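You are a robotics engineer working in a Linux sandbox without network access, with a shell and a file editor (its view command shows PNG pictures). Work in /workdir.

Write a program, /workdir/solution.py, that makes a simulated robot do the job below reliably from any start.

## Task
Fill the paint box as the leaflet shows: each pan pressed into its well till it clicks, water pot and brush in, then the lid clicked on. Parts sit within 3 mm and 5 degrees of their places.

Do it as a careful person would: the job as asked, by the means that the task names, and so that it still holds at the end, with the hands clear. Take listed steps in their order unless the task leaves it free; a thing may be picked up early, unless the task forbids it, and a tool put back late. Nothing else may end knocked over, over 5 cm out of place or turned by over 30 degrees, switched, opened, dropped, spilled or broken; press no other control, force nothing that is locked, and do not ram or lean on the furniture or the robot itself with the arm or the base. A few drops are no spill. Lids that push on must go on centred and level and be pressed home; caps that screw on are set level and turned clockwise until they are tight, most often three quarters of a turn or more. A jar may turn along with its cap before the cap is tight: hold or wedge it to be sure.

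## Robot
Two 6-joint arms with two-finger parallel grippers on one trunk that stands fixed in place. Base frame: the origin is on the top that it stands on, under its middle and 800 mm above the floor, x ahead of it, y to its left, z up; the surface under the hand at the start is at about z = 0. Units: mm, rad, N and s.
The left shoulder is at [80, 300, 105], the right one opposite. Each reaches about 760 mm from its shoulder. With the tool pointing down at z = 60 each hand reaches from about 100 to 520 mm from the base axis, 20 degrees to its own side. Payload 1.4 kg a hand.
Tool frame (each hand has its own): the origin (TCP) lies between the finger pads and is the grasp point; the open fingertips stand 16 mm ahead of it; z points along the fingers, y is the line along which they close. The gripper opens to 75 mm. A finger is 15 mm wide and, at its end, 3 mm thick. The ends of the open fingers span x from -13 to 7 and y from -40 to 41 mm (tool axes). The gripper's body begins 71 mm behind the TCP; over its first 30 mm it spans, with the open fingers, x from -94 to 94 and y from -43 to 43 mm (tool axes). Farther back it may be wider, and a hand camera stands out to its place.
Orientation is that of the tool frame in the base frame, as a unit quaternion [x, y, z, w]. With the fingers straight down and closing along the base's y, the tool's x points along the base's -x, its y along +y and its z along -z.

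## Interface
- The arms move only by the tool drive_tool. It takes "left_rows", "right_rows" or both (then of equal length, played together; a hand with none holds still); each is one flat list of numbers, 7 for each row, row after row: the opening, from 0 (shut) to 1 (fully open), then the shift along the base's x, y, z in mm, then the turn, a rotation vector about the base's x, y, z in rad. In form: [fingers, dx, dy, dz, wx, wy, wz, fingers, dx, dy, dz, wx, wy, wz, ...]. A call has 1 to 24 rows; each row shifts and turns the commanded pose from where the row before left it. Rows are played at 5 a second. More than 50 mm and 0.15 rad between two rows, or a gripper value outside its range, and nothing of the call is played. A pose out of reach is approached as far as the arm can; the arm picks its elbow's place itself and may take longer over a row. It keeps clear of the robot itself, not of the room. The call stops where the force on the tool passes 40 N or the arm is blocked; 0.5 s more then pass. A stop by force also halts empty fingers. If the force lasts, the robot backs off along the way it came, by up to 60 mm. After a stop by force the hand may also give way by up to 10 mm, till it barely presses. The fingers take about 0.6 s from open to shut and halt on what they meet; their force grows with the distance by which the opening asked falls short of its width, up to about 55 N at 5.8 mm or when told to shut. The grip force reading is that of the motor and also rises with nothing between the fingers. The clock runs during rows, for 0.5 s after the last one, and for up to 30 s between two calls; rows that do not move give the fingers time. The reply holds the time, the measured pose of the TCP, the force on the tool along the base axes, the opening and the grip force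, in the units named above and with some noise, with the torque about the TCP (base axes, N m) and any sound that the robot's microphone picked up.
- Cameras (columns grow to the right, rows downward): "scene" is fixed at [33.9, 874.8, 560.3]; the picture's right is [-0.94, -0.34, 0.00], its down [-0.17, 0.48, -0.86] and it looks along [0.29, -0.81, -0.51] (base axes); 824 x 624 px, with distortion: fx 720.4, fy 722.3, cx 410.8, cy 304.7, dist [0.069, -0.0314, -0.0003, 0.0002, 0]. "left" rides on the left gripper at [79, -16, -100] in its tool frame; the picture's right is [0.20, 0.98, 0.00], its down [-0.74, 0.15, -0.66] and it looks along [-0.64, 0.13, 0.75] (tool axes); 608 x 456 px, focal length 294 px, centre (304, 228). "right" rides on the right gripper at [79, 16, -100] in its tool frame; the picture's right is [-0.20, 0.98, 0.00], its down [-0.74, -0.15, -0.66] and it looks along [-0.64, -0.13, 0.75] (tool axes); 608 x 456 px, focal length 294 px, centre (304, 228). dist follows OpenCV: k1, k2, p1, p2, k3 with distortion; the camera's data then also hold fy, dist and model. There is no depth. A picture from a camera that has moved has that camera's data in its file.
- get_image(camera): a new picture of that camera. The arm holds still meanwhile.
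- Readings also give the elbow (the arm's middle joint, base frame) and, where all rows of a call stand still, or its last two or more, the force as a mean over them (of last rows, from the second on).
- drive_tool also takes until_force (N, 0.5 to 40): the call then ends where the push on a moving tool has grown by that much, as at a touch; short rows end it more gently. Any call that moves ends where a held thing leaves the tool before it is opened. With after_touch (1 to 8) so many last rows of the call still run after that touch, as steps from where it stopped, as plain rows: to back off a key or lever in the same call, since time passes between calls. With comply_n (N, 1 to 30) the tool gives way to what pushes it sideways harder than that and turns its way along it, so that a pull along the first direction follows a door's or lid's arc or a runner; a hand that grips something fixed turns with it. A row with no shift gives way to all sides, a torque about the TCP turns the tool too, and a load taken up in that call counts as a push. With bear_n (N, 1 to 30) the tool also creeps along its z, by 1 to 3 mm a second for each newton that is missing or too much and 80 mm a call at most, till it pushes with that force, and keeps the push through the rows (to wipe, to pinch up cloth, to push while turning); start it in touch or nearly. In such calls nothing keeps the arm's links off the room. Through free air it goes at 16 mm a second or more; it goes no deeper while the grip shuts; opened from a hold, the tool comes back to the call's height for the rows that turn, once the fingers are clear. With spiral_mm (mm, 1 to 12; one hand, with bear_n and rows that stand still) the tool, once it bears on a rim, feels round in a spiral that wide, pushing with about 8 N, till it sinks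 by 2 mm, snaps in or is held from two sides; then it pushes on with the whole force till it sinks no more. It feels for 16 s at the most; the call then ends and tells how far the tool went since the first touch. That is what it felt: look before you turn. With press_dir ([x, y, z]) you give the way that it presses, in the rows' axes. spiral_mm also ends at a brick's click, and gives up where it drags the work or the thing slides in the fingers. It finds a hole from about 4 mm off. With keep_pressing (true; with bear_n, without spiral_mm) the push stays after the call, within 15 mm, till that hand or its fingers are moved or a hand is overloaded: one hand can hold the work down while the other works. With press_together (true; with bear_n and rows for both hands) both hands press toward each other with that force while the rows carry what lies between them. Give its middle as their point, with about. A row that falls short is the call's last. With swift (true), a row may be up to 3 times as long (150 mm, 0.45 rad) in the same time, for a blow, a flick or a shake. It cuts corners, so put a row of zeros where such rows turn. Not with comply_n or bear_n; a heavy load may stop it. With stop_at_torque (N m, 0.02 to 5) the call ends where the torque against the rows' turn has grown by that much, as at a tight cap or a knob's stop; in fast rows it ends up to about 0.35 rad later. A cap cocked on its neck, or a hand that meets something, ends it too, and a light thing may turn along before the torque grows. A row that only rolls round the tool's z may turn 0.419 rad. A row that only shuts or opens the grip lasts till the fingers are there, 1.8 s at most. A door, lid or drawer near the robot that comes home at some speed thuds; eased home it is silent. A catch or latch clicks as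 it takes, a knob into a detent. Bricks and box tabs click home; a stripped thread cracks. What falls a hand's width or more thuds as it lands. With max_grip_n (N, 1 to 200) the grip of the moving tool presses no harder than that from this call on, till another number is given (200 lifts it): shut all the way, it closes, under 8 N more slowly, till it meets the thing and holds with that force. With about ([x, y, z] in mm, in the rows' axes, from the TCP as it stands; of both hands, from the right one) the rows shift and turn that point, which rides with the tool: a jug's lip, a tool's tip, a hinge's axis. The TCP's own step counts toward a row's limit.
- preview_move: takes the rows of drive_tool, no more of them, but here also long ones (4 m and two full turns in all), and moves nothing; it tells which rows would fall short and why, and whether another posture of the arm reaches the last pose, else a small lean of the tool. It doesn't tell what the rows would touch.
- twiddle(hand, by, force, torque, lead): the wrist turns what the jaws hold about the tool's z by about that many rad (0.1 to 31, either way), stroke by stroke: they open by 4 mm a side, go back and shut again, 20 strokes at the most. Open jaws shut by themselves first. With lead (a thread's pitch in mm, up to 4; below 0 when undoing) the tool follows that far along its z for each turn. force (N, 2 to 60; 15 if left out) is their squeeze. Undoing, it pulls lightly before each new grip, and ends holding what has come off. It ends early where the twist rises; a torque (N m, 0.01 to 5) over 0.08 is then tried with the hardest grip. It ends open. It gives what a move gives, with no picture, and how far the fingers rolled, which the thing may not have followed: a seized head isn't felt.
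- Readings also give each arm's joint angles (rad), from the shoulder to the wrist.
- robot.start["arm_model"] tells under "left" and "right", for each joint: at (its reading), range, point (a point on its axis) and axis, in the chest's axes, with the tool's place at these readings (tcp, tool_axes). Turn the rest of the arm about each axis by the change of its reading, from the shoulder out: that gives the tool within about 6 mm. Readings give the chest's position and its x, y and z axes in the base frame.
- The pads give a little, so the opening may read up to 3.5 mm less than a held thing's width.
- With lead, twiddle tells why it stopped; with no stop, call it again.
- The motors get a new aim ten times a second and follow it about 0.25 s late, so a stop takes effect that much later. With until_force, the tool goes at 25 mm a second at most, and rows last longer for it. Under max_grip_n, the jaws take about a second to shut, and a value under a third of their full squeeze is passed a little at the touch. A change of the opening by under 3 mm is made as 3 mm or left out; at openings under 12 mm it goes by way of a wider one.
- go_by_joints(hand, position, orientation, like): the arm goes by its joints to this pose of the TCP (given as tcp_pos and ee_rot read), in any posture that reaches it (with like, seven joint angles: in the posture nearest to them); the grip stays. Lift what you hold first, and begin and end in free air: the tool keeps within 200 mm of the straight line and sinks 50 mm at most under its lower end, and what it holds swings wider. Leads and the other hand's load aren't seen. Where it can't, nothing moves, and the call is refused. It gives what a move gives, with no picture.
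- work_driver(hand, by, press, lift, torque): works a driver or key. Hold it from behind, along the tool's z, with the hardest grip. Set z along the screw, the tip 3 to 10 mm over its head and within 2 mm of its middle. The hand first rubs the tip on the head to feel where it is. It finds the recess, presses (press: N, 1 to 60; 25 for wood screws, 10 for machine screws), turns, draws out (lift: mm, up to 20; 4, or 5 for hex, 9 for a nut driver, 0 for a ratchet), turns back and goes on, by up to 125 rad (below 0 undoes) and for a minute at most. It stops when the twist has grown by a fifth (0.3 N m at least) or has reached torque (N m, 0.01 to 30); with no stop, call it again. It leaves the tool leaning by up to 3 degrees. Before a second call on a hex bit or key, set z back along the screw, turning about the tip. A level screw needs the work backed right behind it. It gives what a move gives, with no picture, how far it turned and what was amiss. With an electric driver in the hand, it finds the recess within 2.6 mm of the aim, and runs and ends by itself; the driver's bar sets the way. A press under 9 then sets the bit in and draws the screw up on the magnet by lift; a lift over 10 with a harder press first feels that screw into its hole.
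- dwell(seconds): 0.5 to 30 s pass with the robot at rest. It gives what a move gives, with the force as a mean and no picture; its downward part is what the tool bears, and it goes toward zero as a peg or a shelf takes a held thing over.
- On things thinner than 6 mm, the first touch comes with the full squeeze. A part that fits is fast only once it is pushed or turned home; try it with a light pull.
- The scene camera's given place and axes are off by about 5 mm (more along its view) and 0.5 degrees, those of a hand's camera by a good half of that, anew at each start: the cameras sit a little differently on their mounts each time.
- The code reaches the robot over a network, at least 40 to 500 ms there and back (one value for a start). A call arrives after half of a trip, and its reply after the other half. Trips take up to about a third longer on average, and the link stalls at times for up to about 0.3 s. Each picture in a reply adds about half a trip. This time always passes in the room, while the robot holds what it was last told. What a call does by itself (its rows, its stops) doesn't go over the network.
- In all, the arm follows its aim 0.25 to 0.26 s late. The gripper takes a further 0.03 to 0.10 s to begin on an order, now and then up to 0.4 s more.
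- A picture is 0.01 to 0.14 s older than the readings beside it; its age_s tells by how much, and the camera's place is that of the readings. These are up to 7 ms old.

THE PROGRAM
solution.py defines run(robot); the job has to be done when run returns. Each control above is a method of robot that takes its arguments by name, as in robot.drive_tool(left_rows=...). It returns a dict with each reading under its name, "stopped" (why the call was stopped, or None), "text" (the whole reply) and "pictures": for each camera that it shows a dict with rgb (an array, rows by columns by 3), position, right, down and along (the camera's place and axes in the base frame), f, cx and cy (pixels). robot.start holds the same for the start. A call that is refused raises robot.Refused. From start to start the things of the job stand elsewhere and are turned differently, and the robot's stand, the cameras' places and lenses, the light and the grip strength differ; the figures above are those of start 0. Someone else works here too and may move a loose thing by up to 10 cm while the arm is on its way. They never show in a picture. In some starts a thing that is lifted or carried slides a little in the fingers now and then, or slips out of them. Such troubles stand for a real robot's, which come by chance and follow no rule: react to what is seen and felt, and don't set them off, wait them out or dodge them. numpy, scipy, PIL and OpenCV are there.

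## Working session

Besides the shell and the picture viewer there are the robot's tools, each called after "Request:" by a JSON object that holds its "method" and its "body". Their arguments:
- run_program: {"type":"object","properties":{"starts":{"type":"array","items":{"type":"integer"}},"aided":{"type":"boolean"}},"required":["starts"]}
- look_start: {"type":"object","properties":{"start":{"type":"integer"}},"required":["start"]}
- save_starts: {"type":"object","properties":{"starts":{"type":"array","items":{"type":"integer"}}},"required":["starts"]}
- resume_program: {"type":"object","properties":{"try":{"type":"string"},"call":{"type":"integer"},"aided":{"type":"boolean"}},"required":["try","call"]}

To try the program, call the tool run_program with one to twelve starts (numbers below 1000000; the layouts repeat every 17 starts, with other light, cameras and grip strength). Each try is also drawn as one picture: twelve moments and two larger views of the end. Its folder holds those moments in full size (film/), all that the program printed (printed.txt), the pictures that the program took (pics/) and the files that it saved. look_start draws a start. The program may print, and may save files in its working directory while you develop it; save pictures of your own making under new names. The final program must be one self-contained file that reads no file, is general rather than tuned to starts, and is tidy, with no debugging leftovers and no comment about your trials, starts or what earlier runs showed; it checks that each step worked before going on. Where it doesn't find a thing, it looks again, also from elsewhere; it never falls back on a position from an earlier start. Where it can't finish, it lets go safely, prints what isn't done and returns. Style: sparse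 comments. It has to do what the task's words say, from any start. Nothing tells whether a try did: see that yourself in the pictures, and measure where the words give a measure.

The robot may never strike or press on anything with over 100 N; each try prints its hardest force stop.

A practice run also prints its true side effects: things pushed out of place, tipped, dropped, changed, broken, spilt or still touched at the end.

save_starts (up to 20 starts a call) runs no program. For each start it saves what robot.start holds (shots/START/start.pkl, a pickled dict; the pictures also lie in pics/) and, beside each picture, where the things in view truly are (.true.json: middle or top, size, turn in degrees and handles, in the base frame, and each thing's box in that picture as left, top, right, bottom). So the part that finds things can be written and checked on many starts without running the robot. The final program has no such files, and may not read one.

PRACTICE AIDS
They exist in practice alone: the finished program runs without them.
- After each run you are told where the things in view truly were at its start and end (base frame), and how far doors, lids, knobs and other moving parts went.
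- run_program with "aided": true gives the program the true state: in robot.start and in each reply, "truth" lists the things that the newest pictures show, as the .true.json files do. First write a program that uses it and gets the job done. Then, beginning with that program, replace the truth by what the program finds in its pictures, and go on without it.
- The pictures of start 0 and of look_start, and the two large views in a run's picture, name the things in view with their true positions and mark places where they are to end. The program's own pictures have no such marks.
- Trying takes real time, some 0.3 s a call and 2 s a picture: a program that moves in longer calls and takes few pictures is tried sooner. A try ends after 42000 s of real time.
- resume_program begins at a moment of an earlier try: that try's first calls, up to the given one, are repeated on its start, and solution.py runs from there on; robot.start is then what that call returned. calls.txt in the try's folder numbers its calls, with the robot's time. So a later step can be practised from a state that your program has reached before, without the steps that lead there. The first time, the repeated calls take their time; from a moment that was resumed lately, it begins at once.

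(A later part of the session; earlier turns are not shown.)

Request:
{"method": "run_program", "body": {"starts": [0,5,9,12,15,16], "aided": true}}

```text
start 0: the program ran to its end; ended at 1052 s after 577 calls; force stops 0; side effects: none; picture: runs/014_start0/film.png
truly, at the start (base frame, mm): little water pot middle [197.0, 218.0, 20.0], turned 26.0 degrees; short mop brush middle [410.0, 50.0, 23.0], turned 59.0 degrees; yellow paint pan middle [345.0, 315.0, 17.0], turned -90.0 degrees; orange paint pan middle [193.0, 331.0, 12.0], turned -170.0 degrees; red paint pan middle [355.0, 240.0, 17.0], turned -50.0 degrees; pink paint pan middle [421.0, 363.0, 13.0], turned 10.0 degrees; purple paint pan middle [246.0, 293.0, 17.0], turned -54.0 degrees; blue paint pan middle [420.0, 315.0, 17.0], turned -90.0 degrees; green paint pan middle [474.0, 266.0, 14.0], turned -123.0 degrees; brown paint pan middle [477.0, 329.0, 12.0], turned -179.0 degrees; paint box lid middle [348.0, -177.0, 37.0], turned -5.0 degrees; paint dish middle [550.0, -340.0, 11.0], turned 90.0 degrees; paint dish middle [560.0, -245.0, 11.0], turned 90.0 degrees; paint box leaflet middle [633.0, 256.0, 133.0], turned -90.0 degrees; blunt pencil middle [364.0, -490.0, 3.0], turned 95.0 degrees; paint dish middle [550.0, -150.0, 11.0], turned 90.0 degrees
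truly, at the end (base frame, mm): little water pot middle [300.0, -24.0, 36.0], turned -93.0 degrees; short mop brush middle [239.0, 49.0, 29.0], turned 0.0 degrees; yellow paint pan middle [319.0, 131.0, 30.0], turned 90.0 degrees; orange paint pan middle [319.0, 93.0, 30.0], turned 90.0 degrees; red paint pan middle [319.0, 55.0, 30.0], turned -90.0 degrees; pink paint pan middle [319.0, 17.0, 30.0], turned -90.0 degrees; purple paint pan middle [270.0, 131.0, 30.0], turned -90.0 degrees; blue paint pan middle [270.0, 93.0, 30.0], turned 90.0 degrees; green paint pan middle [270.0, 55.0, 30.0], turned -90.0 degrees; brown paint pan middle [270.0, 17.0, 30.0], turned 90.0 degrees; paint box lid middle [286.0, 51.0, 50.0], turned -90.0 degrees; rinsing jar middle [270.0, -570.0, 50.0], turned 90.0 degrees; blunt pencil middle [364.0, -490.0, 3.0], turned 95.0 degrees; blunt pencil middle [392.0, -500.0, 3.0], turned 91.0 degrees; blunt pencil middle [420.0, -510.0, 3.0], turned 87.0 degrees; bottle cap middle [370.0, -710.0, 94.0], turned -90.0 degrees
truly, parts that move: hair dryer switch turns from -12 (shut) to 12 (open) degrees: -12 at the start, -12 to -12 on the way, -12 at the end; sharpener button slides from 0 (shut) to 4 (open) mm: -0 at the start, -0 to -0 on the way, -0 at the end
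lid: the right hand cannot reach
The paint box is filled and shut.

start 5: the program ran to its end; ended at 2175 s after 1092 calls; force stops 5, the hardest at 43 N; side effects: none; picture: runs/014_start5/film.png
truly, at the start (base frame, mm): little water pot middle [290.0, 53.0, 23.0], turned -115.0 degrees; short mop brush middle [410.0, -150.0, 23.0], turned 58.0 degrees; yellow paint pan middle [468.0, 235.0, 8.0], turned -176.0 degrees; orange paint pan middle [262.0, -12.0, 17.0], turned 61.0 degrees; red paint pan middle [395.0, 129.0, 17.0], turned 55.0 degrees; pink paint pan middle [345.0, 3.0, 17.0], turned -90.0 degrees; purple paint pan middle [223.0, 96.0, 17.0], turned 6.0 degrees; blue paint pan middle [402.0, 214.0, 8.0], turned -173.0 degrees; green paint pan middle [353.0, 237.0, 8.0], turned -105.0 degrees; brown paint pan middle [473.0, 131.0, 14.0], turned 91.0 degrees; paint box lid middle [363.0, -349.0, 37.0], turned -170.0 degrees; hair dryer switch middle [518.0, 412.0, 51.0], turned to -12.0 degrees (shut -12.0, open 12.0); dish of linseed oil middle [540.0, -230.0, 11.0], turned 90.0 degrees; paint box board middle [335.0, -150.0, 11.0], turned -90.0 degrees; paint dish middle [550.0, -350.0, 11.0], turned 90.0 degrees; hair dryer middle [533.0, 368.0, 36.0], turned -90.0 degrees
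truly, at the end (base frame, mm): little water pot middle [290.0, 52.0, 23.0], turned -115.0 degrees; short mop brush middle [410.0, -151.0, 23.0], turned 55.0 degrees; yellow paint pan middle [319.0, -80.0, 30.0], turned 91.0 degrees; orange paint pan middle [319.0, -118.0, 30.0], turned 90.0 degrees; red paint pan middle [263.0, -84.0, 37.0], turned 90.0 degrees; pink paint pan middle [320.0, -194.0, 30.0], turned -89.0 degrees; purple paint pan middle [234.0, 3.0, 17.0], turned -2.0 degrees; blue paint pan middle [402.0, 214.0, 8.0], turned -173.0 degrees; green paint pan middle [353.0, 237.0, 8.0], turned -105.0 degrees; brown paint pan middle [474.0, 131.0, 14.0], turned 90.0 degrees; paint box lid middle [363.0, -350.0, 37.0], turned -170.0 degrees; hair dryer switch middle [518.0, 412.0, 51.0], turned to -12.0 degrees (shut -12.0, open 12.0); staple gun lever middle [275.0, 677.0, 137.0], turned to -0.0 degrees (shut 0.0, open 22.0); staple gun middle [290.0, 680.0, 53.0], turned -170.0 degrees; porcelain paint box middle [287.0, -161.0, 19.0], turned -90.0 degrees; hair dryer middle [533.0, 368.0, 36.0], turned -90.0 degrees
truly, parts that move: hair dryer switch turns from -12 (shut) to 12 (open) degrees: -12 at the start, -12 to -12 on the way, -12 at the end; staple gun lever turns from 0 (shut) to 22 (open) degrees: -0 at the start, -0 to -0 on the way, -0 at the end
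yellow pan: it does not lie as it seemed to
yellow pan: the left hand was stopped: stopped in row 4 (left hand): the arm was blocked; the commanded pose is now the measured one
red pan: the left hand was stopped: stopped in row 4 (left hand): the arm was blocked; the commanded pose is now the measured one
purple pan: the left hand was stopped: stopped in row 4 (left hand): the arm was blocked; the commanded pose is now the measured one
purple pan: the right hand was stopped: stopped in row 2 (right hand): the force on the tool passed its limit at 43 N (the readings are from after the stop); the commanded pose is now the measured one
purple pan: the left hand cannot reach
purple pan: the left hand was stopped: stopped in row 4 (left hand): the arm was blocked; the commanded pose is now the measured one
purple pan: the right hand was stopped: stopped in row 3 (right hand): the force on the tool passed its limit at 43 N (the readings are from after the stop); the commanded pose is now the measured one
purple pan: the right hand was stopped: stopped in row 4 (right hand): the force on the tool passed its limit at 43 N (the readings are from after the stop); the commanded pose is now the measured one
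purple pan: the left hand was stopped: stopped in row 3 (left hand): the arm was blocked; the commanded pose is now the measured one
purple pan: the right hand was stopped: stopped in row 2 (right hand): the force on the tool passed its limit at 42 N (the readings are from after the stop); the commanded pose is now the measured one
purple pan: the left hand was stopped: stopped in row 4 (left hand): the arm was blocked; the commanded pose is now the measured one
purple pan: the left hand was stopped: stopped in row 4 (left hand): the arm was blocked; the commanded pose is now the measured one
purple pan: the right hand was stopped: stopped in row 4 (right hand): the force on the tool passed its limit at 43 N (the readings are from after the stop); the commanded pose is now the measured one
purple pan: the left hand was stopped: stopped in row 3 (left hand): the arm was blocked; the commanded pose is now the measured one
the purple pan could not be put in its place
Not done: purple pan, blue pan, green pan, brown pan, water pot, brush, lid

start 9: the program ran to its end; ended at 612 s after 252 calls; force stops 0; side effects: none; picture: runs/014_start9/film.png
truly, at the start (base frame, mm): little water pot middle [220.0, 103.0, 23.0], turned -90.0 degrees; short mop brush middle [360.0, -50.0, 23.0], turned 56.0 degrees; yellow paint pan middle [310.0, 149.0, 17.0], turned -103.0 degrees; orange paint pan middle [134.0, 253.0, 11.0], turned -14.0 degrees; red paint pan middle [309.0, 307.0, 8.0], turned 142.0 degrees; pink paint pan middle [273.0, 202.0, 17.0], turned 47.0 degrees; purple paint pan middle [146.0, 88.0, 14.0], turned 76.0 degrees; blue paint pan middle [426.0, 145.0, 12.0], turned -6.0 degrees; green paint pan middle [424.0, 201.0,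 14.0], turned 94.0 degrees; brown paint pan middle [376.0, 329.0, 8.0], turned 9.0 degrees; paint box lid middle [281.0, -242.0, 37.0], turned 174.0 degrees; paint dish middle [500.0, -250.0, 11.0], turned 90.0 degrees; paint dish middle [510.0, -345.0, 11.0], turned 90.0 degrees; paint dish middle [500.0, -440.0, 11.0], turned 90.0 degrees; paint box leaflet middle [569.0, 150.0, 133.0], turned -94.0 degrees; dish of linseed oil middle [490.0, -130.0, 11.0], turned 90.0 degrees
truly, at the end (base frame, mm): little water pot middle [220.0, 103.0, 23.0], turned -90.0 degrees; short mop brush middle [360.0, -50.0, 23.0], turned 56.0 degrees; yellow paint pan middle [268.0, 30.0, 30.0], turned -91.0 degrees; orange paint pan middle [134.0, 253.0, 11.0], turned -14.0 degrees; red paint pan middle [309.0, 307.0, 8.0], turned 142.0 degrees; pink paint pan middle [273.0, 202.0, 17.0], turned 47.0 degrees; purple paint pan middle [146.0, 88.0, 14.0], turned 76.0 degrees; blue paint pan middle [426.0, 145.0, 12.0], turned -6.0 degrees; green paint pan middle [424.0, 201.0, 14.0], turned 94.0 degrees; brown paint pan middle [376.0, 329.0, 8.0], turned 9.0 degrees; paint box lid middle [281.0, -242.0, 37.0], turned 174.0 degrees; blunt pencil middle [314.0, -590.0, 3.0], turned 95.0 degrees; hair dryer switch middle [468.0, 512.0, 51.0], turned to -12.0 degrees (shut -12.0, open 12.0); blunt pencil middle [342.0, -600.0, 3.0], turned 91.0 degrees; blunt pencil middle [370.0, -610.0, 3.0], turned 87.0 degrees; rinsing jar middle [220.0, -670.0, 50.0], turned 90.0 degrees
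truly, parts that move: hair dryer switch turns from -12 (shut) to 12 (open) degrees: -12 at the start, -12 to -12 on the way, -12 at the end; sharpener button slides from 0 (shut) to 4 (open) mm: -0 at the start, -0 to -0 on the way, -0 at the end; shavings tray slides from 0 (shut) to 55 (open) mm: 0 at the start, 0 to 0 on the way, 0 at the end; staple gun lever turns from 0 (shut) to 22 (open) degrees: -0 at the start, -0 to -0 on the way, -0 at the end
orange pan: the orange pan was not found
orange pan: the orange pan was not found
the orange pan could not be put in its place
Not done: orange pan, red pan, pink pan, purple pan, blue pan, green pan, brown pan, water pot, brush, lid

start 12: the program ran to its end; ended at 1637 s after 868 calls; force stops 1, the hardest at 41 N; side effects: none; picture: runs/014_start12/film.png
truly, at the start (base frame, mm): little water pot middle [233.0, 93.0, 23.0], turned -149.0 degrees; short mop brush middle [410.0, -50.0, 23.0], turned 62.0 degrees; yellow paint pan middle [362.0, 231.0, 17.0], turned -73.0 degrees; orange paint pan middle [197.0, 249.0, 14.0], turned 79.0 degrees; red paint pan middle [490.0, 231.0, 11.0], turned 168.0 degrees; pink paint pan middle [345.0, 103.0, 17.0], turned -90.0 degrees; purple paint pan middle [261.0, 222.0, 17.0], turned 141.0 degrees; blue paint pan middle [363.0, 154.0, 17.0], turned 100.0 degrees; green paint pan middle [431.0, 145.0, 17.0], turned -110.0 degrees; brown paint pan middle [420.0, 103.0, 17.0], turned -90.0 degrees; paint box lid middle [374.0, -329.0, 37.0], turned -73.0 degrees; paint dish middle [550.0, -250.0, 11.0], turned 90.0 degrees; paint dish middle [560.0, -345.0, 11.0], turned 90.0 degrees; paint dish middle [550.0, -440.0, 11.0], turned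 90.0 degrees; dish of linseed oil middle [540.0, -130.0, 11.0], turned 90.0 degrees; paint box leaflet middle [605.0, 140.0, 133.0], turned -90.0 degrees
truly, at the end (base frame, mm): little water pot middle [301.0, -124.0, 36.0], turned 53.0 degrees; short mop brush middle [239.0, -48.0, 28.0], turned -4.0 degrees; yellow paint pan middle [319.0, 31.0, 30.0], turned 90.0 degrees; orange paint pan middle [319.0, -7.0, 30.0], turned 91.0 degrees; red paint pan middle [319.0, -45.0, 30.0], turned 91.0 degrees; pink paint pan middle [319.0, -83.0, 30.0], turned 90.0 degrees; purple paint pan middle [270.0, 31.0, 30.0], turned 90.0 degrees; blue paint pan middle [270.0, -7.0, 30.0], turned 90.0 degrees; green paint pan middle [270.0, -45.0, 30.0], turned 91.0 degrees; paint box lid middle [286.0, -49.0, 50.0], turned 90.0 degrees; blunt pencil middle [364.0, -590.0, 3.0], turned 95.0 degrees; blunt pencil middle [392.0, -600.0, 3.0], turned 91.0 degrees; hair dryer switch middle [518.0, 512.0, 51.0], turned to -12.0 degrees (shut -12.0, open 12.0); rinsing jar middle [270.0, -670.0, 50.0], turned 90.0 degrees; blunt pencil middle [420.0, -610.0, 3.0], turned 87.0 degrees; paint dish middle [550.0, -440.0, 11.0], turned 90.0 degrees
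truly, parts that move: hair dryer switch turns from -12 (shut) to 12 (open) degrees: -12 at the start, -12 to -12 on the way, -12 at the end; sharpener button slides from 0 (shut) to 4 (open) mm: -0 at the start, -0 to -0 on the way, -0 at the end; staple gun lever turns from 0 (shut) to 22 (open) degrees: -0 at the start, -0 to -0 on the way, -0 at the end
orange pan: the right hand was stopped: out of reach
orange pan: the right hand was stopped: out of reach
orange pan: the right hand was stopped: out of reach
orange pan: the right hand was stopped: out of reach
red pan: it does not lie as it seemed to
pink pan: the right hand was stopped: stopped in row 4 (right hand): the force on the tool passed its limit at 41 N (the readings are from after the stop); the commanded pose is now the measured one
brown pan: it does not lie as it seemed to
brown pan: it does not lie as it seemed to
The paint box is filled and shut.

start 15: the program ran to its end; ended at 2187 s after 1026 calls; force stops 0; side effects: none; picture: runs/014_start15/film.png
truly, at the start (base frame, mm): little water pot middle [291.0, 188.0, 23.0], turned 74.0 degrees; short mop brush middle [410.0, -50.0, 23.0], turned 63.0 degrees; yellow paint pan middle [365.0, 311.0, 8.0], turned 22.0 degrees; orange paint pan middle [191.0, 125.0, 8.0], turned 180.0 degrees; red paint pan middle [371.0, 236.0, 17.0], turned -179.0 degrees; pink paint pan middle [407.0, 174.0, 17.0], turned 180.0 degrees; purple paint pan middle [295.0, 245.0, 17.0], turned -107.0 degrees; blue paint pan middle [472.0, 146.0, 14.0], turned 87.0 degrees; green paint pan middle [475.0, 266.0, 11.0], turned 40.0 degrees; brown paint pan middle [420.0, 103.0, 17.0], turned -90.0 degrees; paint box lid middle [371.0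, -327.0, 37.0], turned -31.0 degrees; paint dish middle [550.0, -250.0, 11.0], turned 90.0 degrees; paint dish middle [560.0, -345.0, 11.0], turned 90.0 degrees; paint dish middle [550.0, -440.0, 11.0], turned 90.0 degrees; dish of linseed oil middle [540.0, -130.0, 11.0], turned 90.0 degrees; paint box leaflet middle [617.0, 149.0, 133.0], turned -88.0 degrees
truly, at the end (base frame, mm): little water pot middle [299.0, -124.0, 36.0], turned -137.0 degrees; short mop brush middle [238.0, -50.0, 29.0], turned -180.0 degrees; yellow paint pan middle [319.0, 31.0, 30.0], turned -89.0 degrees; orange paint pan middle [318.0, -7.0, 31.0], turned -90.0 degrees; red paint pan middle [319.0, -45.0, 30.0], turned 90.0 degrees; pink paint pan middle [319.0, -83.0, 30.0], turned 90.0 degrees; purple paint pan middle [270.0, 31.0, 31.0], turned 90.0 degrees; blue paint pan middle [270.0, -7.0, 30.0], turned -90.0 degrees; green paint pan middle [270.0, -45.0, 30.0], turned -89.0 degrees; brown paint pan middle [270.0, -83.0, 30.0], turned 90.0 degrees; paint box lid middle [286.0, -49.0, 50.0], turned 90.0 degrees; blunt pencil middle [364.0, -590.0, 3.0], turned 95.0 degrees; blunt pencil middle [392.0, -600.0, 3.0], turned 91.0 degrees; hair dryer switch middle [518.0, 512.0, 51.0], turned to -12.0 degrees (shut -12.0, open 12.0); rinsing jar middle [270.0, -670.0, 50.0], turned 90.0 degrees; blunt pencil middle [420.0, -610.0, 3.0], turned 87.0 degrees
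truly, parts that move: hair dryer switch turns from -12 (shut) to 12 (open) degrees: -12 at the start, -12 to -12 on the way, -12 at the end; sharpener button slides from 0 (shut) to 4 (open) mm: -0 at the start, -0 to -0 on the way, -0 at the end; staple gun lever turns from 0 (shut) to 22 (open) degrees: -0 at the start, -0 to -0 on the way, -0 at the end
orange pan: it does not lie as it seemed to
pink pan: the left hand was stopped: stopped in row 4 (left hand): the arm was blocked; the commanded pose is now the measured one
green pan: the fingers do not hold it as they should
brown pan: it does not lie as it seemed to
brown pan: it does not lie as it seemed to
The paint box is filled and shut.

start 16: the program ran to its end; ended at 1143 s after 640 calls; force stops 0; side effects: none; picture: runs/014_start16/film.png
truly, at the start (base frame, mm): little water pot middle [460.0, -149.0, 23.0], turned -122.0 degrees; short mop brush middle [410.0, -50.0, 23.0], turned 55.0 degrees; yellow paint pan middle [474.0, 320.0, 8.0], turned 95.0 degrees; orange paint pan middle [233.0, 241.0, 17.0], turned -50.0 degrees; red paint pan middle [324.0, 177.0, 17.0], turned 47.0 degrees; pink paint pan middle [370.0, 304.0, 8.0], turned 149.0 degrees; purple paint pan middle [218.0, 183.0, 17.0], turned -102.0 degrees; blue paint pan middle [373.0, 245.0, 17.0], turned -83.0 degrees; green paint pan middle [360.0, 116.0, 17.0], turned -104.0 degrees; brown paint pan middle [432.0, 266.0, 13.0], turned 148.0 degrees; paint box lid middle [303.0, -349.0, 37.0], turned 67.0 degrees; paint dish middle [550.0, -250.0, 11.0], turned 90.0 degrees; paint dish middle [560.0, -345.0, 11.0], turned 90.0 degrees; paint dish middle [550.0, -440.0, 11.0], turned 90.0 degrees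; dish of linseed oil middle [540.0, -130.0, 11.0], turned 90.0 degrees; paint box leaflet middle [605.0, 140.0, 133.0], turned -90.0 degrees
truly, at the end (base frame, mm): little water pot middle [304.0, -128.0, 36.0], turned -35.0 degrees; short mop brush middle [242.0, -57.0, 29.0], turned 2.0 degrees; yellow paint pan middle [319.0, 27.0, 30.0], turned -89.0 degrees; orange paint pan middle [320.0, -11.0, 30.0], turned -88.0 degrees; red paint pan middle [321.0, -49.0, 30.0], turned -88.0 degrees; pink paint pan middle [322.0, -87.0, 30.0], turned -88.0 degrees; purple paint pan middle [270.0, 26.0, 30.0], turned 91.0 degrees; blue paint pan middle [271.0, -12.0, 30.0], turned 91.0 degrees; green paint pan middle [272.0, -50.0, 30.0], turned 92.0 degrees; brown paint pan middle [273.0, -88.0, 30.0], turned 92.0 degrees; paint box lid middle [288.0, -53.0, 50.0], turned 92.0 degrees; blunt pencil middle [364.0, -590.0, 3.0], turned 95.0 degrees; blunt pencil middle [392.0, -600.0, 3.0], turned 91.0 degrees; rinsing jar middle [270.0, -670.0, 50.0], turned 90.0 degrees; hair dryer switch middle [518.0, 512.0, 51.0], turned to -12.0 degrees (shut -12.0, open 12.0); blunt pencil middle [420.0, -610.0, 3.0], turned 87.0 degrees
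truly, parts that move: hair dryer switch turns from -12 (shut) to 12 (open) degrees: -12 at the start, -12 to -12 on the way, -12 at the end; sharpener button slides from 0 (shut) to 4 (open) mm: -0 at the start, -0 to -0 on the way, -0 at the end; staple gun lever turns from 0 (shut) to 22 (open) degrees: -0 at the start, -0 to -0 on the way, -0 at the end
pink pan: the left hand cannot reach
brown pan: the left hand was stopped: stopped in row 4 (left hand): the arm was blocked; the commanded pose is now the measured one
The paint box is filled and shut.
```

```bash
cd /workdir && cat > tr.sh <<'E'
#!/bin/bash
# tr.sh RUN_START : short trace
grep -v -e "   box \[" -e "  hold " -e "  notice" -e "> insert" -e " let go" -e "   at " -e "  picked" -e "heard: snap" /workdir/runs/$1/trace.txt | sed -n '/\] box /,$p' | grep -v "^\[[0-9]* [0-9]*s\]   [a-z]* pan \[" | cut -c1-${2:-170}
E
chmod +x tr.sh; ./tr.sh 014_start5 | head -120
```

```text
[42 90s] box [ 277.6 -147.3   28. ] h2 l0 board [ 330. -155.    0.] h1 l0 [(array([ -7.5,   6. ,  12.9,  35.9, -13.5, -48. ]), array([ 2.3,  0.7, -2.7]), array([103.2, 10
[42 90s]   water pot [278.   57.9  20.1] h2 l0 [0.87] true [290.0, 53.0, 23.0] h-115.0 l0
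[42 90s]   brush [ 388.7 -135.9   31.2] h8 l0 [0.3] true [410.0, -150.0, 23.0] h58.0 l90
[42 90s]   lid [ 345.1 -350.4   20.6] h101 l0 [0.72] true [363.0, -349.0, 37.0] h-170.0 l0
[46 116s] FOUND yellow pan [461.3 247.2  -8.9] h5 l0 0.69 true [468.0, 235.0, 8.0] h-176.0 l0
[46 116s] plan left g 105 w 22 pitch 0 picklean 0 seat 0.0s
[49 124s]   !! pick it does not lie as it seemed to
[49 124s]  > recover
[53 133s] FOUND yellow pan [455.2 239.6   4.8] h6 l3 0.63 true [468.0, 235.0, 8.0] h-176.0 l0
[53 133s] plan left g 45 w 22 pitch 0 picklean 3 seat 0.0s
[84 193s]    * [] stopped in row 4 (left hand): the arm was blocked; the commanded pose is now the measured one [[0.7, 0.0, 3.7], [0.1, -0.6, -0.1]]
[84 193s]   !! press the left hand was stopped: stopped in row 4 (left hand): the arm was blocked; the commanded pose is now the measured one
[84 193s]   !! enter the left hand was stopped: stopped in row 4 (left hand): the arm was blocked; the commanded pose is now the measured one
[84 193s]   !! insert the left hand was stopped: stopped in row 4 (left hand): the arm was blocked; the commanded pose is now the measured one
[84 193s]  > recover
[86 196s]  > set_aside
[93 211s] FOUND yellow pan [220.9  47.4  17.6] h94 l0 0.72 true [229.0, 44.0, 17.0] h94.0 l0
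[93 211s] plan right g 15 w 32 pitch 0 picklean 0 seat 0.0s
[123 268s]   press True [0.7, 1.3, 1.7] true [318.0, -70.0, 30.0] h90.0 l0
[123 268s]   entered True [0] [ 0.6  0.3  0.4 -0.4 -0.9  0.4] true [318.0, -70.0, 30.0] h90.0 l0
[128 276s]   misfit 1.29 true [318.0, -70.0, 30.0] h90.0 l0
[128 276s] FINISH yellow pan True clicked True cpu 36
[130 279s] FOUND orange pan [256.2  -5.1  18.6] h62 l0 0.84 true [262.0, -12.0, 17.0] h61.0 l0
[130 279s] plan right g 15 w 32 pitch 0 picklean 0 seat 0.0s
[162 333s]   press False [0.4, 1.5, 7.9] true [316.0, -109.0, 37.0] h90.0 l4
[162 333s]   entered False [1] [-1.7 -0.7  7.4 -0.  -0.5  0.1] true [316.0, -109.0, 37.0] h90.0 l4
[186 372s]   press False [0.0, 0.7, 0.6] true [318.0, -108.0, 32.0] h90.0 l1
[186 372s]   entered False [1, 0] [ 0.  -0.5  3.2 -0.1 -0.9  0.2] true [318.0, -108.0, 32.0] h90.0 l1
[211 413s]   press False [0.9, 1.1, 8.0] true [321.0, -109.0, 36.0] h90.0 l1
[211 413s]   entered False [1, 0, 3] [ 2.   1.7  2.3  0.3 -1.1 -0.2] true [321.0, -109.0, 36.0] h90.0 l1
[235 451s]   press False [-1.4, -1.8, 1.8] true [318.0, -110.0, 36.0] h90.0 l2
[235 451s]   entered False [1, 0, 3, 2] [-0.9  0.1  1.9 -1.1 -0.1  0.6] true [318.0, -110.0, 36.0] h90.0 l2
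[240 459s]   misfit 0.9 true [318.0, -109.0, 33.0] h90.0 l19
[240 459s]  > push_home
[252 478s]   press False [0.0, 1.5, 8.7] 
[255 482s]   misfit 2.37 true [318.0, -109.0, 33.0] h90.0 l19
[257 486s]   misfit 3.64 true [318.0, -109.0, 33.0] h90.0 l19
[257 486s] FINISH orange pan False clicked False cpu 41
[259 491s] FOUND orange pan [ 308.9 -106.3   31.8] h89 l16 0.87 true [318.0, -109.0, 33.0] h90.0 l19
[261 494s]   misfit 1.99 true [318.0, -109.0, 33.0] h90.0 l19
[263 498s]   misfit 3.73 true [318.0, -109.0, 33.0] h90.0 l19
[263 498s] FINISH orange pan False clicked False cpu 42
[263 498s] plan right g 14 w 32 pitch 12 picklean 4 seat 0.0s
[292 548s]   press False [-4.0, -1.3, 8.3] true [314.0, -111.0, 36.0] h91.0 l0
[292 548s]   entered False [1] [-3.5 -3.1  5.2 -1.1 -0.   0.2] true [314.0, -111.0, 36.0] h91.0 l0
[313 583s]   press True [-1.1, -1.6, 4.0] true [318.0, -108.0, 30.0] h89.0 l0
[313 583s]   entered True [1, 3] [-0.3  1.1 -1.  -0.3 -0.5 -0.1] true [318.0, -108.0, 30.0] h89.0 l0
[318 591s]   misfit 0.5 true [318.0, -108.0, 30.0] h89.0 l0
[318 591s] FINISH orange pan True clicked True cpu 45
[321 600s] FOUND red pan [382.1 135.3  14.9] h55 l0 0.79 true [395.0, 129.0, 17.0] h55.0 l0
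[321 600s] plan left g 106 w 22 pitch 12 picklean 12 seat 0.0s
[351 656s]    * [] stopped in row 4 (left hand): the arm was blocked; the commanded pose is now the measured one [[1.4, -2.8, 4.9], [-0.7, 0.1, -0.2]]
[351 656s]   !! press the left hand was stopped: stopped in row 4 (left hand): the arm was blocked; the commanded pose is now the measured one
[351 656s]   !! enter the left hand was stopped: stopped in row 4 (left hand): the arm was blocked; the commanded pose is now the measured one
[351 656s]   !! insert the left hand was stopped: stopped in row 4 (left hand): the arm was blocked; the commanded pose is now the measured one
[351 656s]  > recover
[353 659s]  > set_aside
[360 674s] FOUND red pan [220.   16.8  16.1] h2 l0 0.85 true [230.0, 10.0, 17.0] h2.0 l0
[360 674s] plan right g 15 w 32 pitch 0 picklean 0 seat 0.0s
[393 738s]   press False [-1.9, 1.5, 5.3] true [321.0, -147.0, 36.0] h91.0 l2
[393 738s]   entered False [0] [ 2.8 -0.6  4.8 -1.  -1.4  0.3] true [321.0, -147.0, 36.0] h91.0 l2
[418 778s]   press False [-0.6, 2.9, 11.6] true [317.0, -150.0, 36.0] h90.0 l1
[418 778s]   entered False [0, 1] [-0.8 -3.4  4.2 -0.9 -0.5  0.1] true [317.0, -150.0, 36.0] h90.0 l1
[443 819s]   press False [-1.0, -0.1, 8.3] true [319.0, -147.0, 33.0] h90.0 l2
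[443 819s]   entered False [0, 1, 3] [-0.6 -0.2  0.7 -0.3 -0.5  0. ] true [319.0, -147.0, 33.0] h90.0 l2
[468 859s]   press False [1.3, 3.4, 7.5] true [318.0, -150.0, 35.0] h90.0 l4
[468 859s]   entered False [0, 1, 3, 2] [-0.9 -2.6  4.1 -0.9 -0.2  0.1] true [318.0, -150.0, 35.0] h90.0 l4
[473 869s]   misfit 0.99 true [284.0, -94.0, 39.0] h174.0 l90
[473 869s]  > push_home
[485 887s]   press False [0.6, 1.7, -4.7] 
[488 891s]   misfit 0.88 true [284.0, -94.0, 39.0] h174.0 l90
[488 891s] FINISH red pan True clicked False cpu 53
[490 895s] FOUND pink pan [333.6   9.   18.7] h90 l0 0.86 true [345.0, 3.0, 17.0] h-90.0 l0
[490 895s] plan right g 15 w 32 pitch 0 picklean 0 seat 0.1s
[522 951s]   press False [-3.9, 0.9, 9.5] true [314.0, -193.0, 36.0] h-90.0 l0
[522 951s]   entered False [1] [-4.5 -7.1  4.5 -2.  -0.1  0.1] true [314.0, -193.0, 36.0] h-90.0 l0
[547 992s]   press False [0.7, 0.7, 12.5] true [313.0, -186.0, 36.0] h-90.0 l2
[547 992s]   entered False [1, 3] [-5.8 -0.3  4.8 -0.8  0.1  0.2] true [313.0, -186.0, 36.0] h-90.0 l2
[569 1027s]   press True [-1.8, 0.9, 0.9] true [319.0, -186.0, 30.0] h-89.0 l0
[569 1027s]   entered True [1, 3, 0] [ 0.3 -1.2 -0.6 -0.7 -0.1  0.1] true [319.0, -186.0, 30.0] h-89.0 l0
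[574 1036s]   misfit 0.64 true [319.0, -186.0, 30.0] h-89.0 l0
[574 1036s] FINISH pink pan True clicked True cpu 56
[577 1044s] FOUND purple pan [210.6 103.   11.8] h5 l0 0.86 true [223.0, 96.0, 17.0] h6.0 l0
[577 1044s] plan left g 15 w 32 pitch 0 picklean 0 seat 0.0s
[607 1108s]    * [] stopped in row 4 (left hand): the arm was blocked; the commanded pose is now the measured one [[0.2, -0.9, 3.7], [0.4, -0.8, -0.3]]
[607 1108s]   !! press the left hand was stopped: stopped in row 4 (left hand): the arm was blocked; the commanded pose is now the measured one
[607 1108s]   !! enter the left hand was stopped: stopped in row 4 (left hand): the arm was blocked; the commanded pose is now the measured one
[607 1108s]   !! insert the left hand was stopped: stopped in row 4 (left hand): the arm was blocked; the commanded pose is now the measured one
[607 1108s]  > recover
[609 1110s]  > set_aside
[616 1125s] FOUND purple pan [234.8   4.8  14.6] h173 l0 0.81 true [247.0, -1.0, 17.0] h-7.0 l0
[616 1125s] plan right g 15 w 32 pitch 0 picklean 0 seat 0.0s
[649 1199s]    * [] stopped in row 2 (right hand): the force on the tool passed its limit at 43 N (the readings are from after the stop); the commanded pose is now the me
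[649 1199s]   !! press the right hand was stopped: stopped in row 2 (right hand): the force on the tool passed its limit at 43 N (the readings are from after the stop); t
[649 1199s]   !! enter the right hand was stopped: stopped in row 2 (right hand): the force on the tool passed its limit at 43 N (the readings are from after the stop); t
[649 1199s]   !! insert the right hand was stopped: stopped in row 2 (right hand): the force on the tool passed its limit at 43 N (the readings are from after the stop); 
[649 1199s]  > recover
[651 1202s]  > set_aside
[658 1217s] FOUND purple pan [223.    8.8  19.2] h-1 l0 0.91 true [234.0, 0.0, 17.0] h179.0 l0
[658 1217s] plan left g 75 w 32 pitch 0 picklean 0 seat 0.0s
[692 1290s]   press False [4.0, -6.4, 7.9] true [269.0, -54.0, 37.0] h-90.0 l8
[692 1290s]   entered False [0] [-3.1 15.3  6.9  3.6  0.1 -0.1] true [269.0, -54.0, 37.0] h-90.0 l8
[717 1340s]   press False [-1.2, 7.4, 3.5] true [270.0, -54.0, 36.0] h-89.0 l1
[717 1340s]   entered False [0, 1] [-2.2 17.6  2.4  3.9  0.1  0.2] true [270.0, -54.0, 36.0] h-89.0 l1
[733 1379s]   !! enter the left hand cannot reach
[733 1379s]   !! insert the left hand cannot reach
[733 1379s]  > recover
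[735 1381s]  > set_aside
[742 1398s] FOUND purple pan [224.6   8.8  14.7] h4 l0 0.83 true [236.0, 1.0, 17.0] h-176.0 l0
[742 1398s] plan left g 105 w 22 pitch 0 picklean 0 seat 0.0s
[771 1467s]    * [] stopped in row 4 (left hand): the arm was blocked; the commanded pose is now the measured one [[0.1, 0.0, 4.6], [0.9, 0.4, 0.3]]
[771 1467s]   !! press the left hand was stopped: stopped in row 4 (left hand): the arm was blocked; the commanded pose is now the measured one
[771 1467s]   !! enter the left hand was stopped: stopped in row 4 (left hand): the arm was blocked; the commanded pose is now the measured one
[771 1467s]   !! insert the left hand was stopped: stopped in row 4 (left hand): the arm was blocked; the commanded pose is now the measured one
[771 1467s]  > recover
[773 1469s]  > set_aside
[780 1484s] FOUND purple pan [222.    7.8  15.9] h0 l0 0.82 true [232.0, 2.0, 17.0] h-180.0 l0
[780 1484s] plan right g 45 w 22 pitch 0 picklean 0 seat 0.0s
[810 1555s]    * [] stopped in row 3 (right hand): the force on the tool passed its limit at 43 N (the readings are from after the stop); the commanded pose is now the me
[810 1555s]   !! press the right hand was stopped: stopped in row 3 (right hand): the force on the tool passed its limit at 43 N (the readings are from after the stop); t
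```

```bash
cd /workdir && ls && wc -l src/*.py
```

```text
__pycache__
boxfit0.py
data.py
dev.py
devhooks.py
devlog.py
ed.py
exp1.py
exp2.py
exp3.py
exp4.py
exp5.py
exp6.py
exp7.py
exp8.py
geo.py
grab.py
kin.py
kin_only.py
layouts.py
mk.sh
pics
pics.py
rd.py
runs
shots
solution.py
src
st.py
start0
t1.py
t10.py
t11.py
t12.py
t13.py
t14.py
t15.py
t16.py
t17.py
t18.py
t19.py
t2.py
t20.py
t21.py
t22.py
t23.py
t24.py
t25.py
t26.py
t27.py
t28.py
t29.py
t3.py
t30.py
t31.py
t32.py
t4.py
t5.py
t6.py
t7.py
t8.py
t9.py
tmp
tools_montage.py
tr.sh
  130 src/a_base.py
  240 src/b_arm.py
  133 src/c_view.py
  196 src/d_box.py
  358 src/e_things.py
  241 src/f_bench.py
  326 src/g_job.py
 1624 total
```

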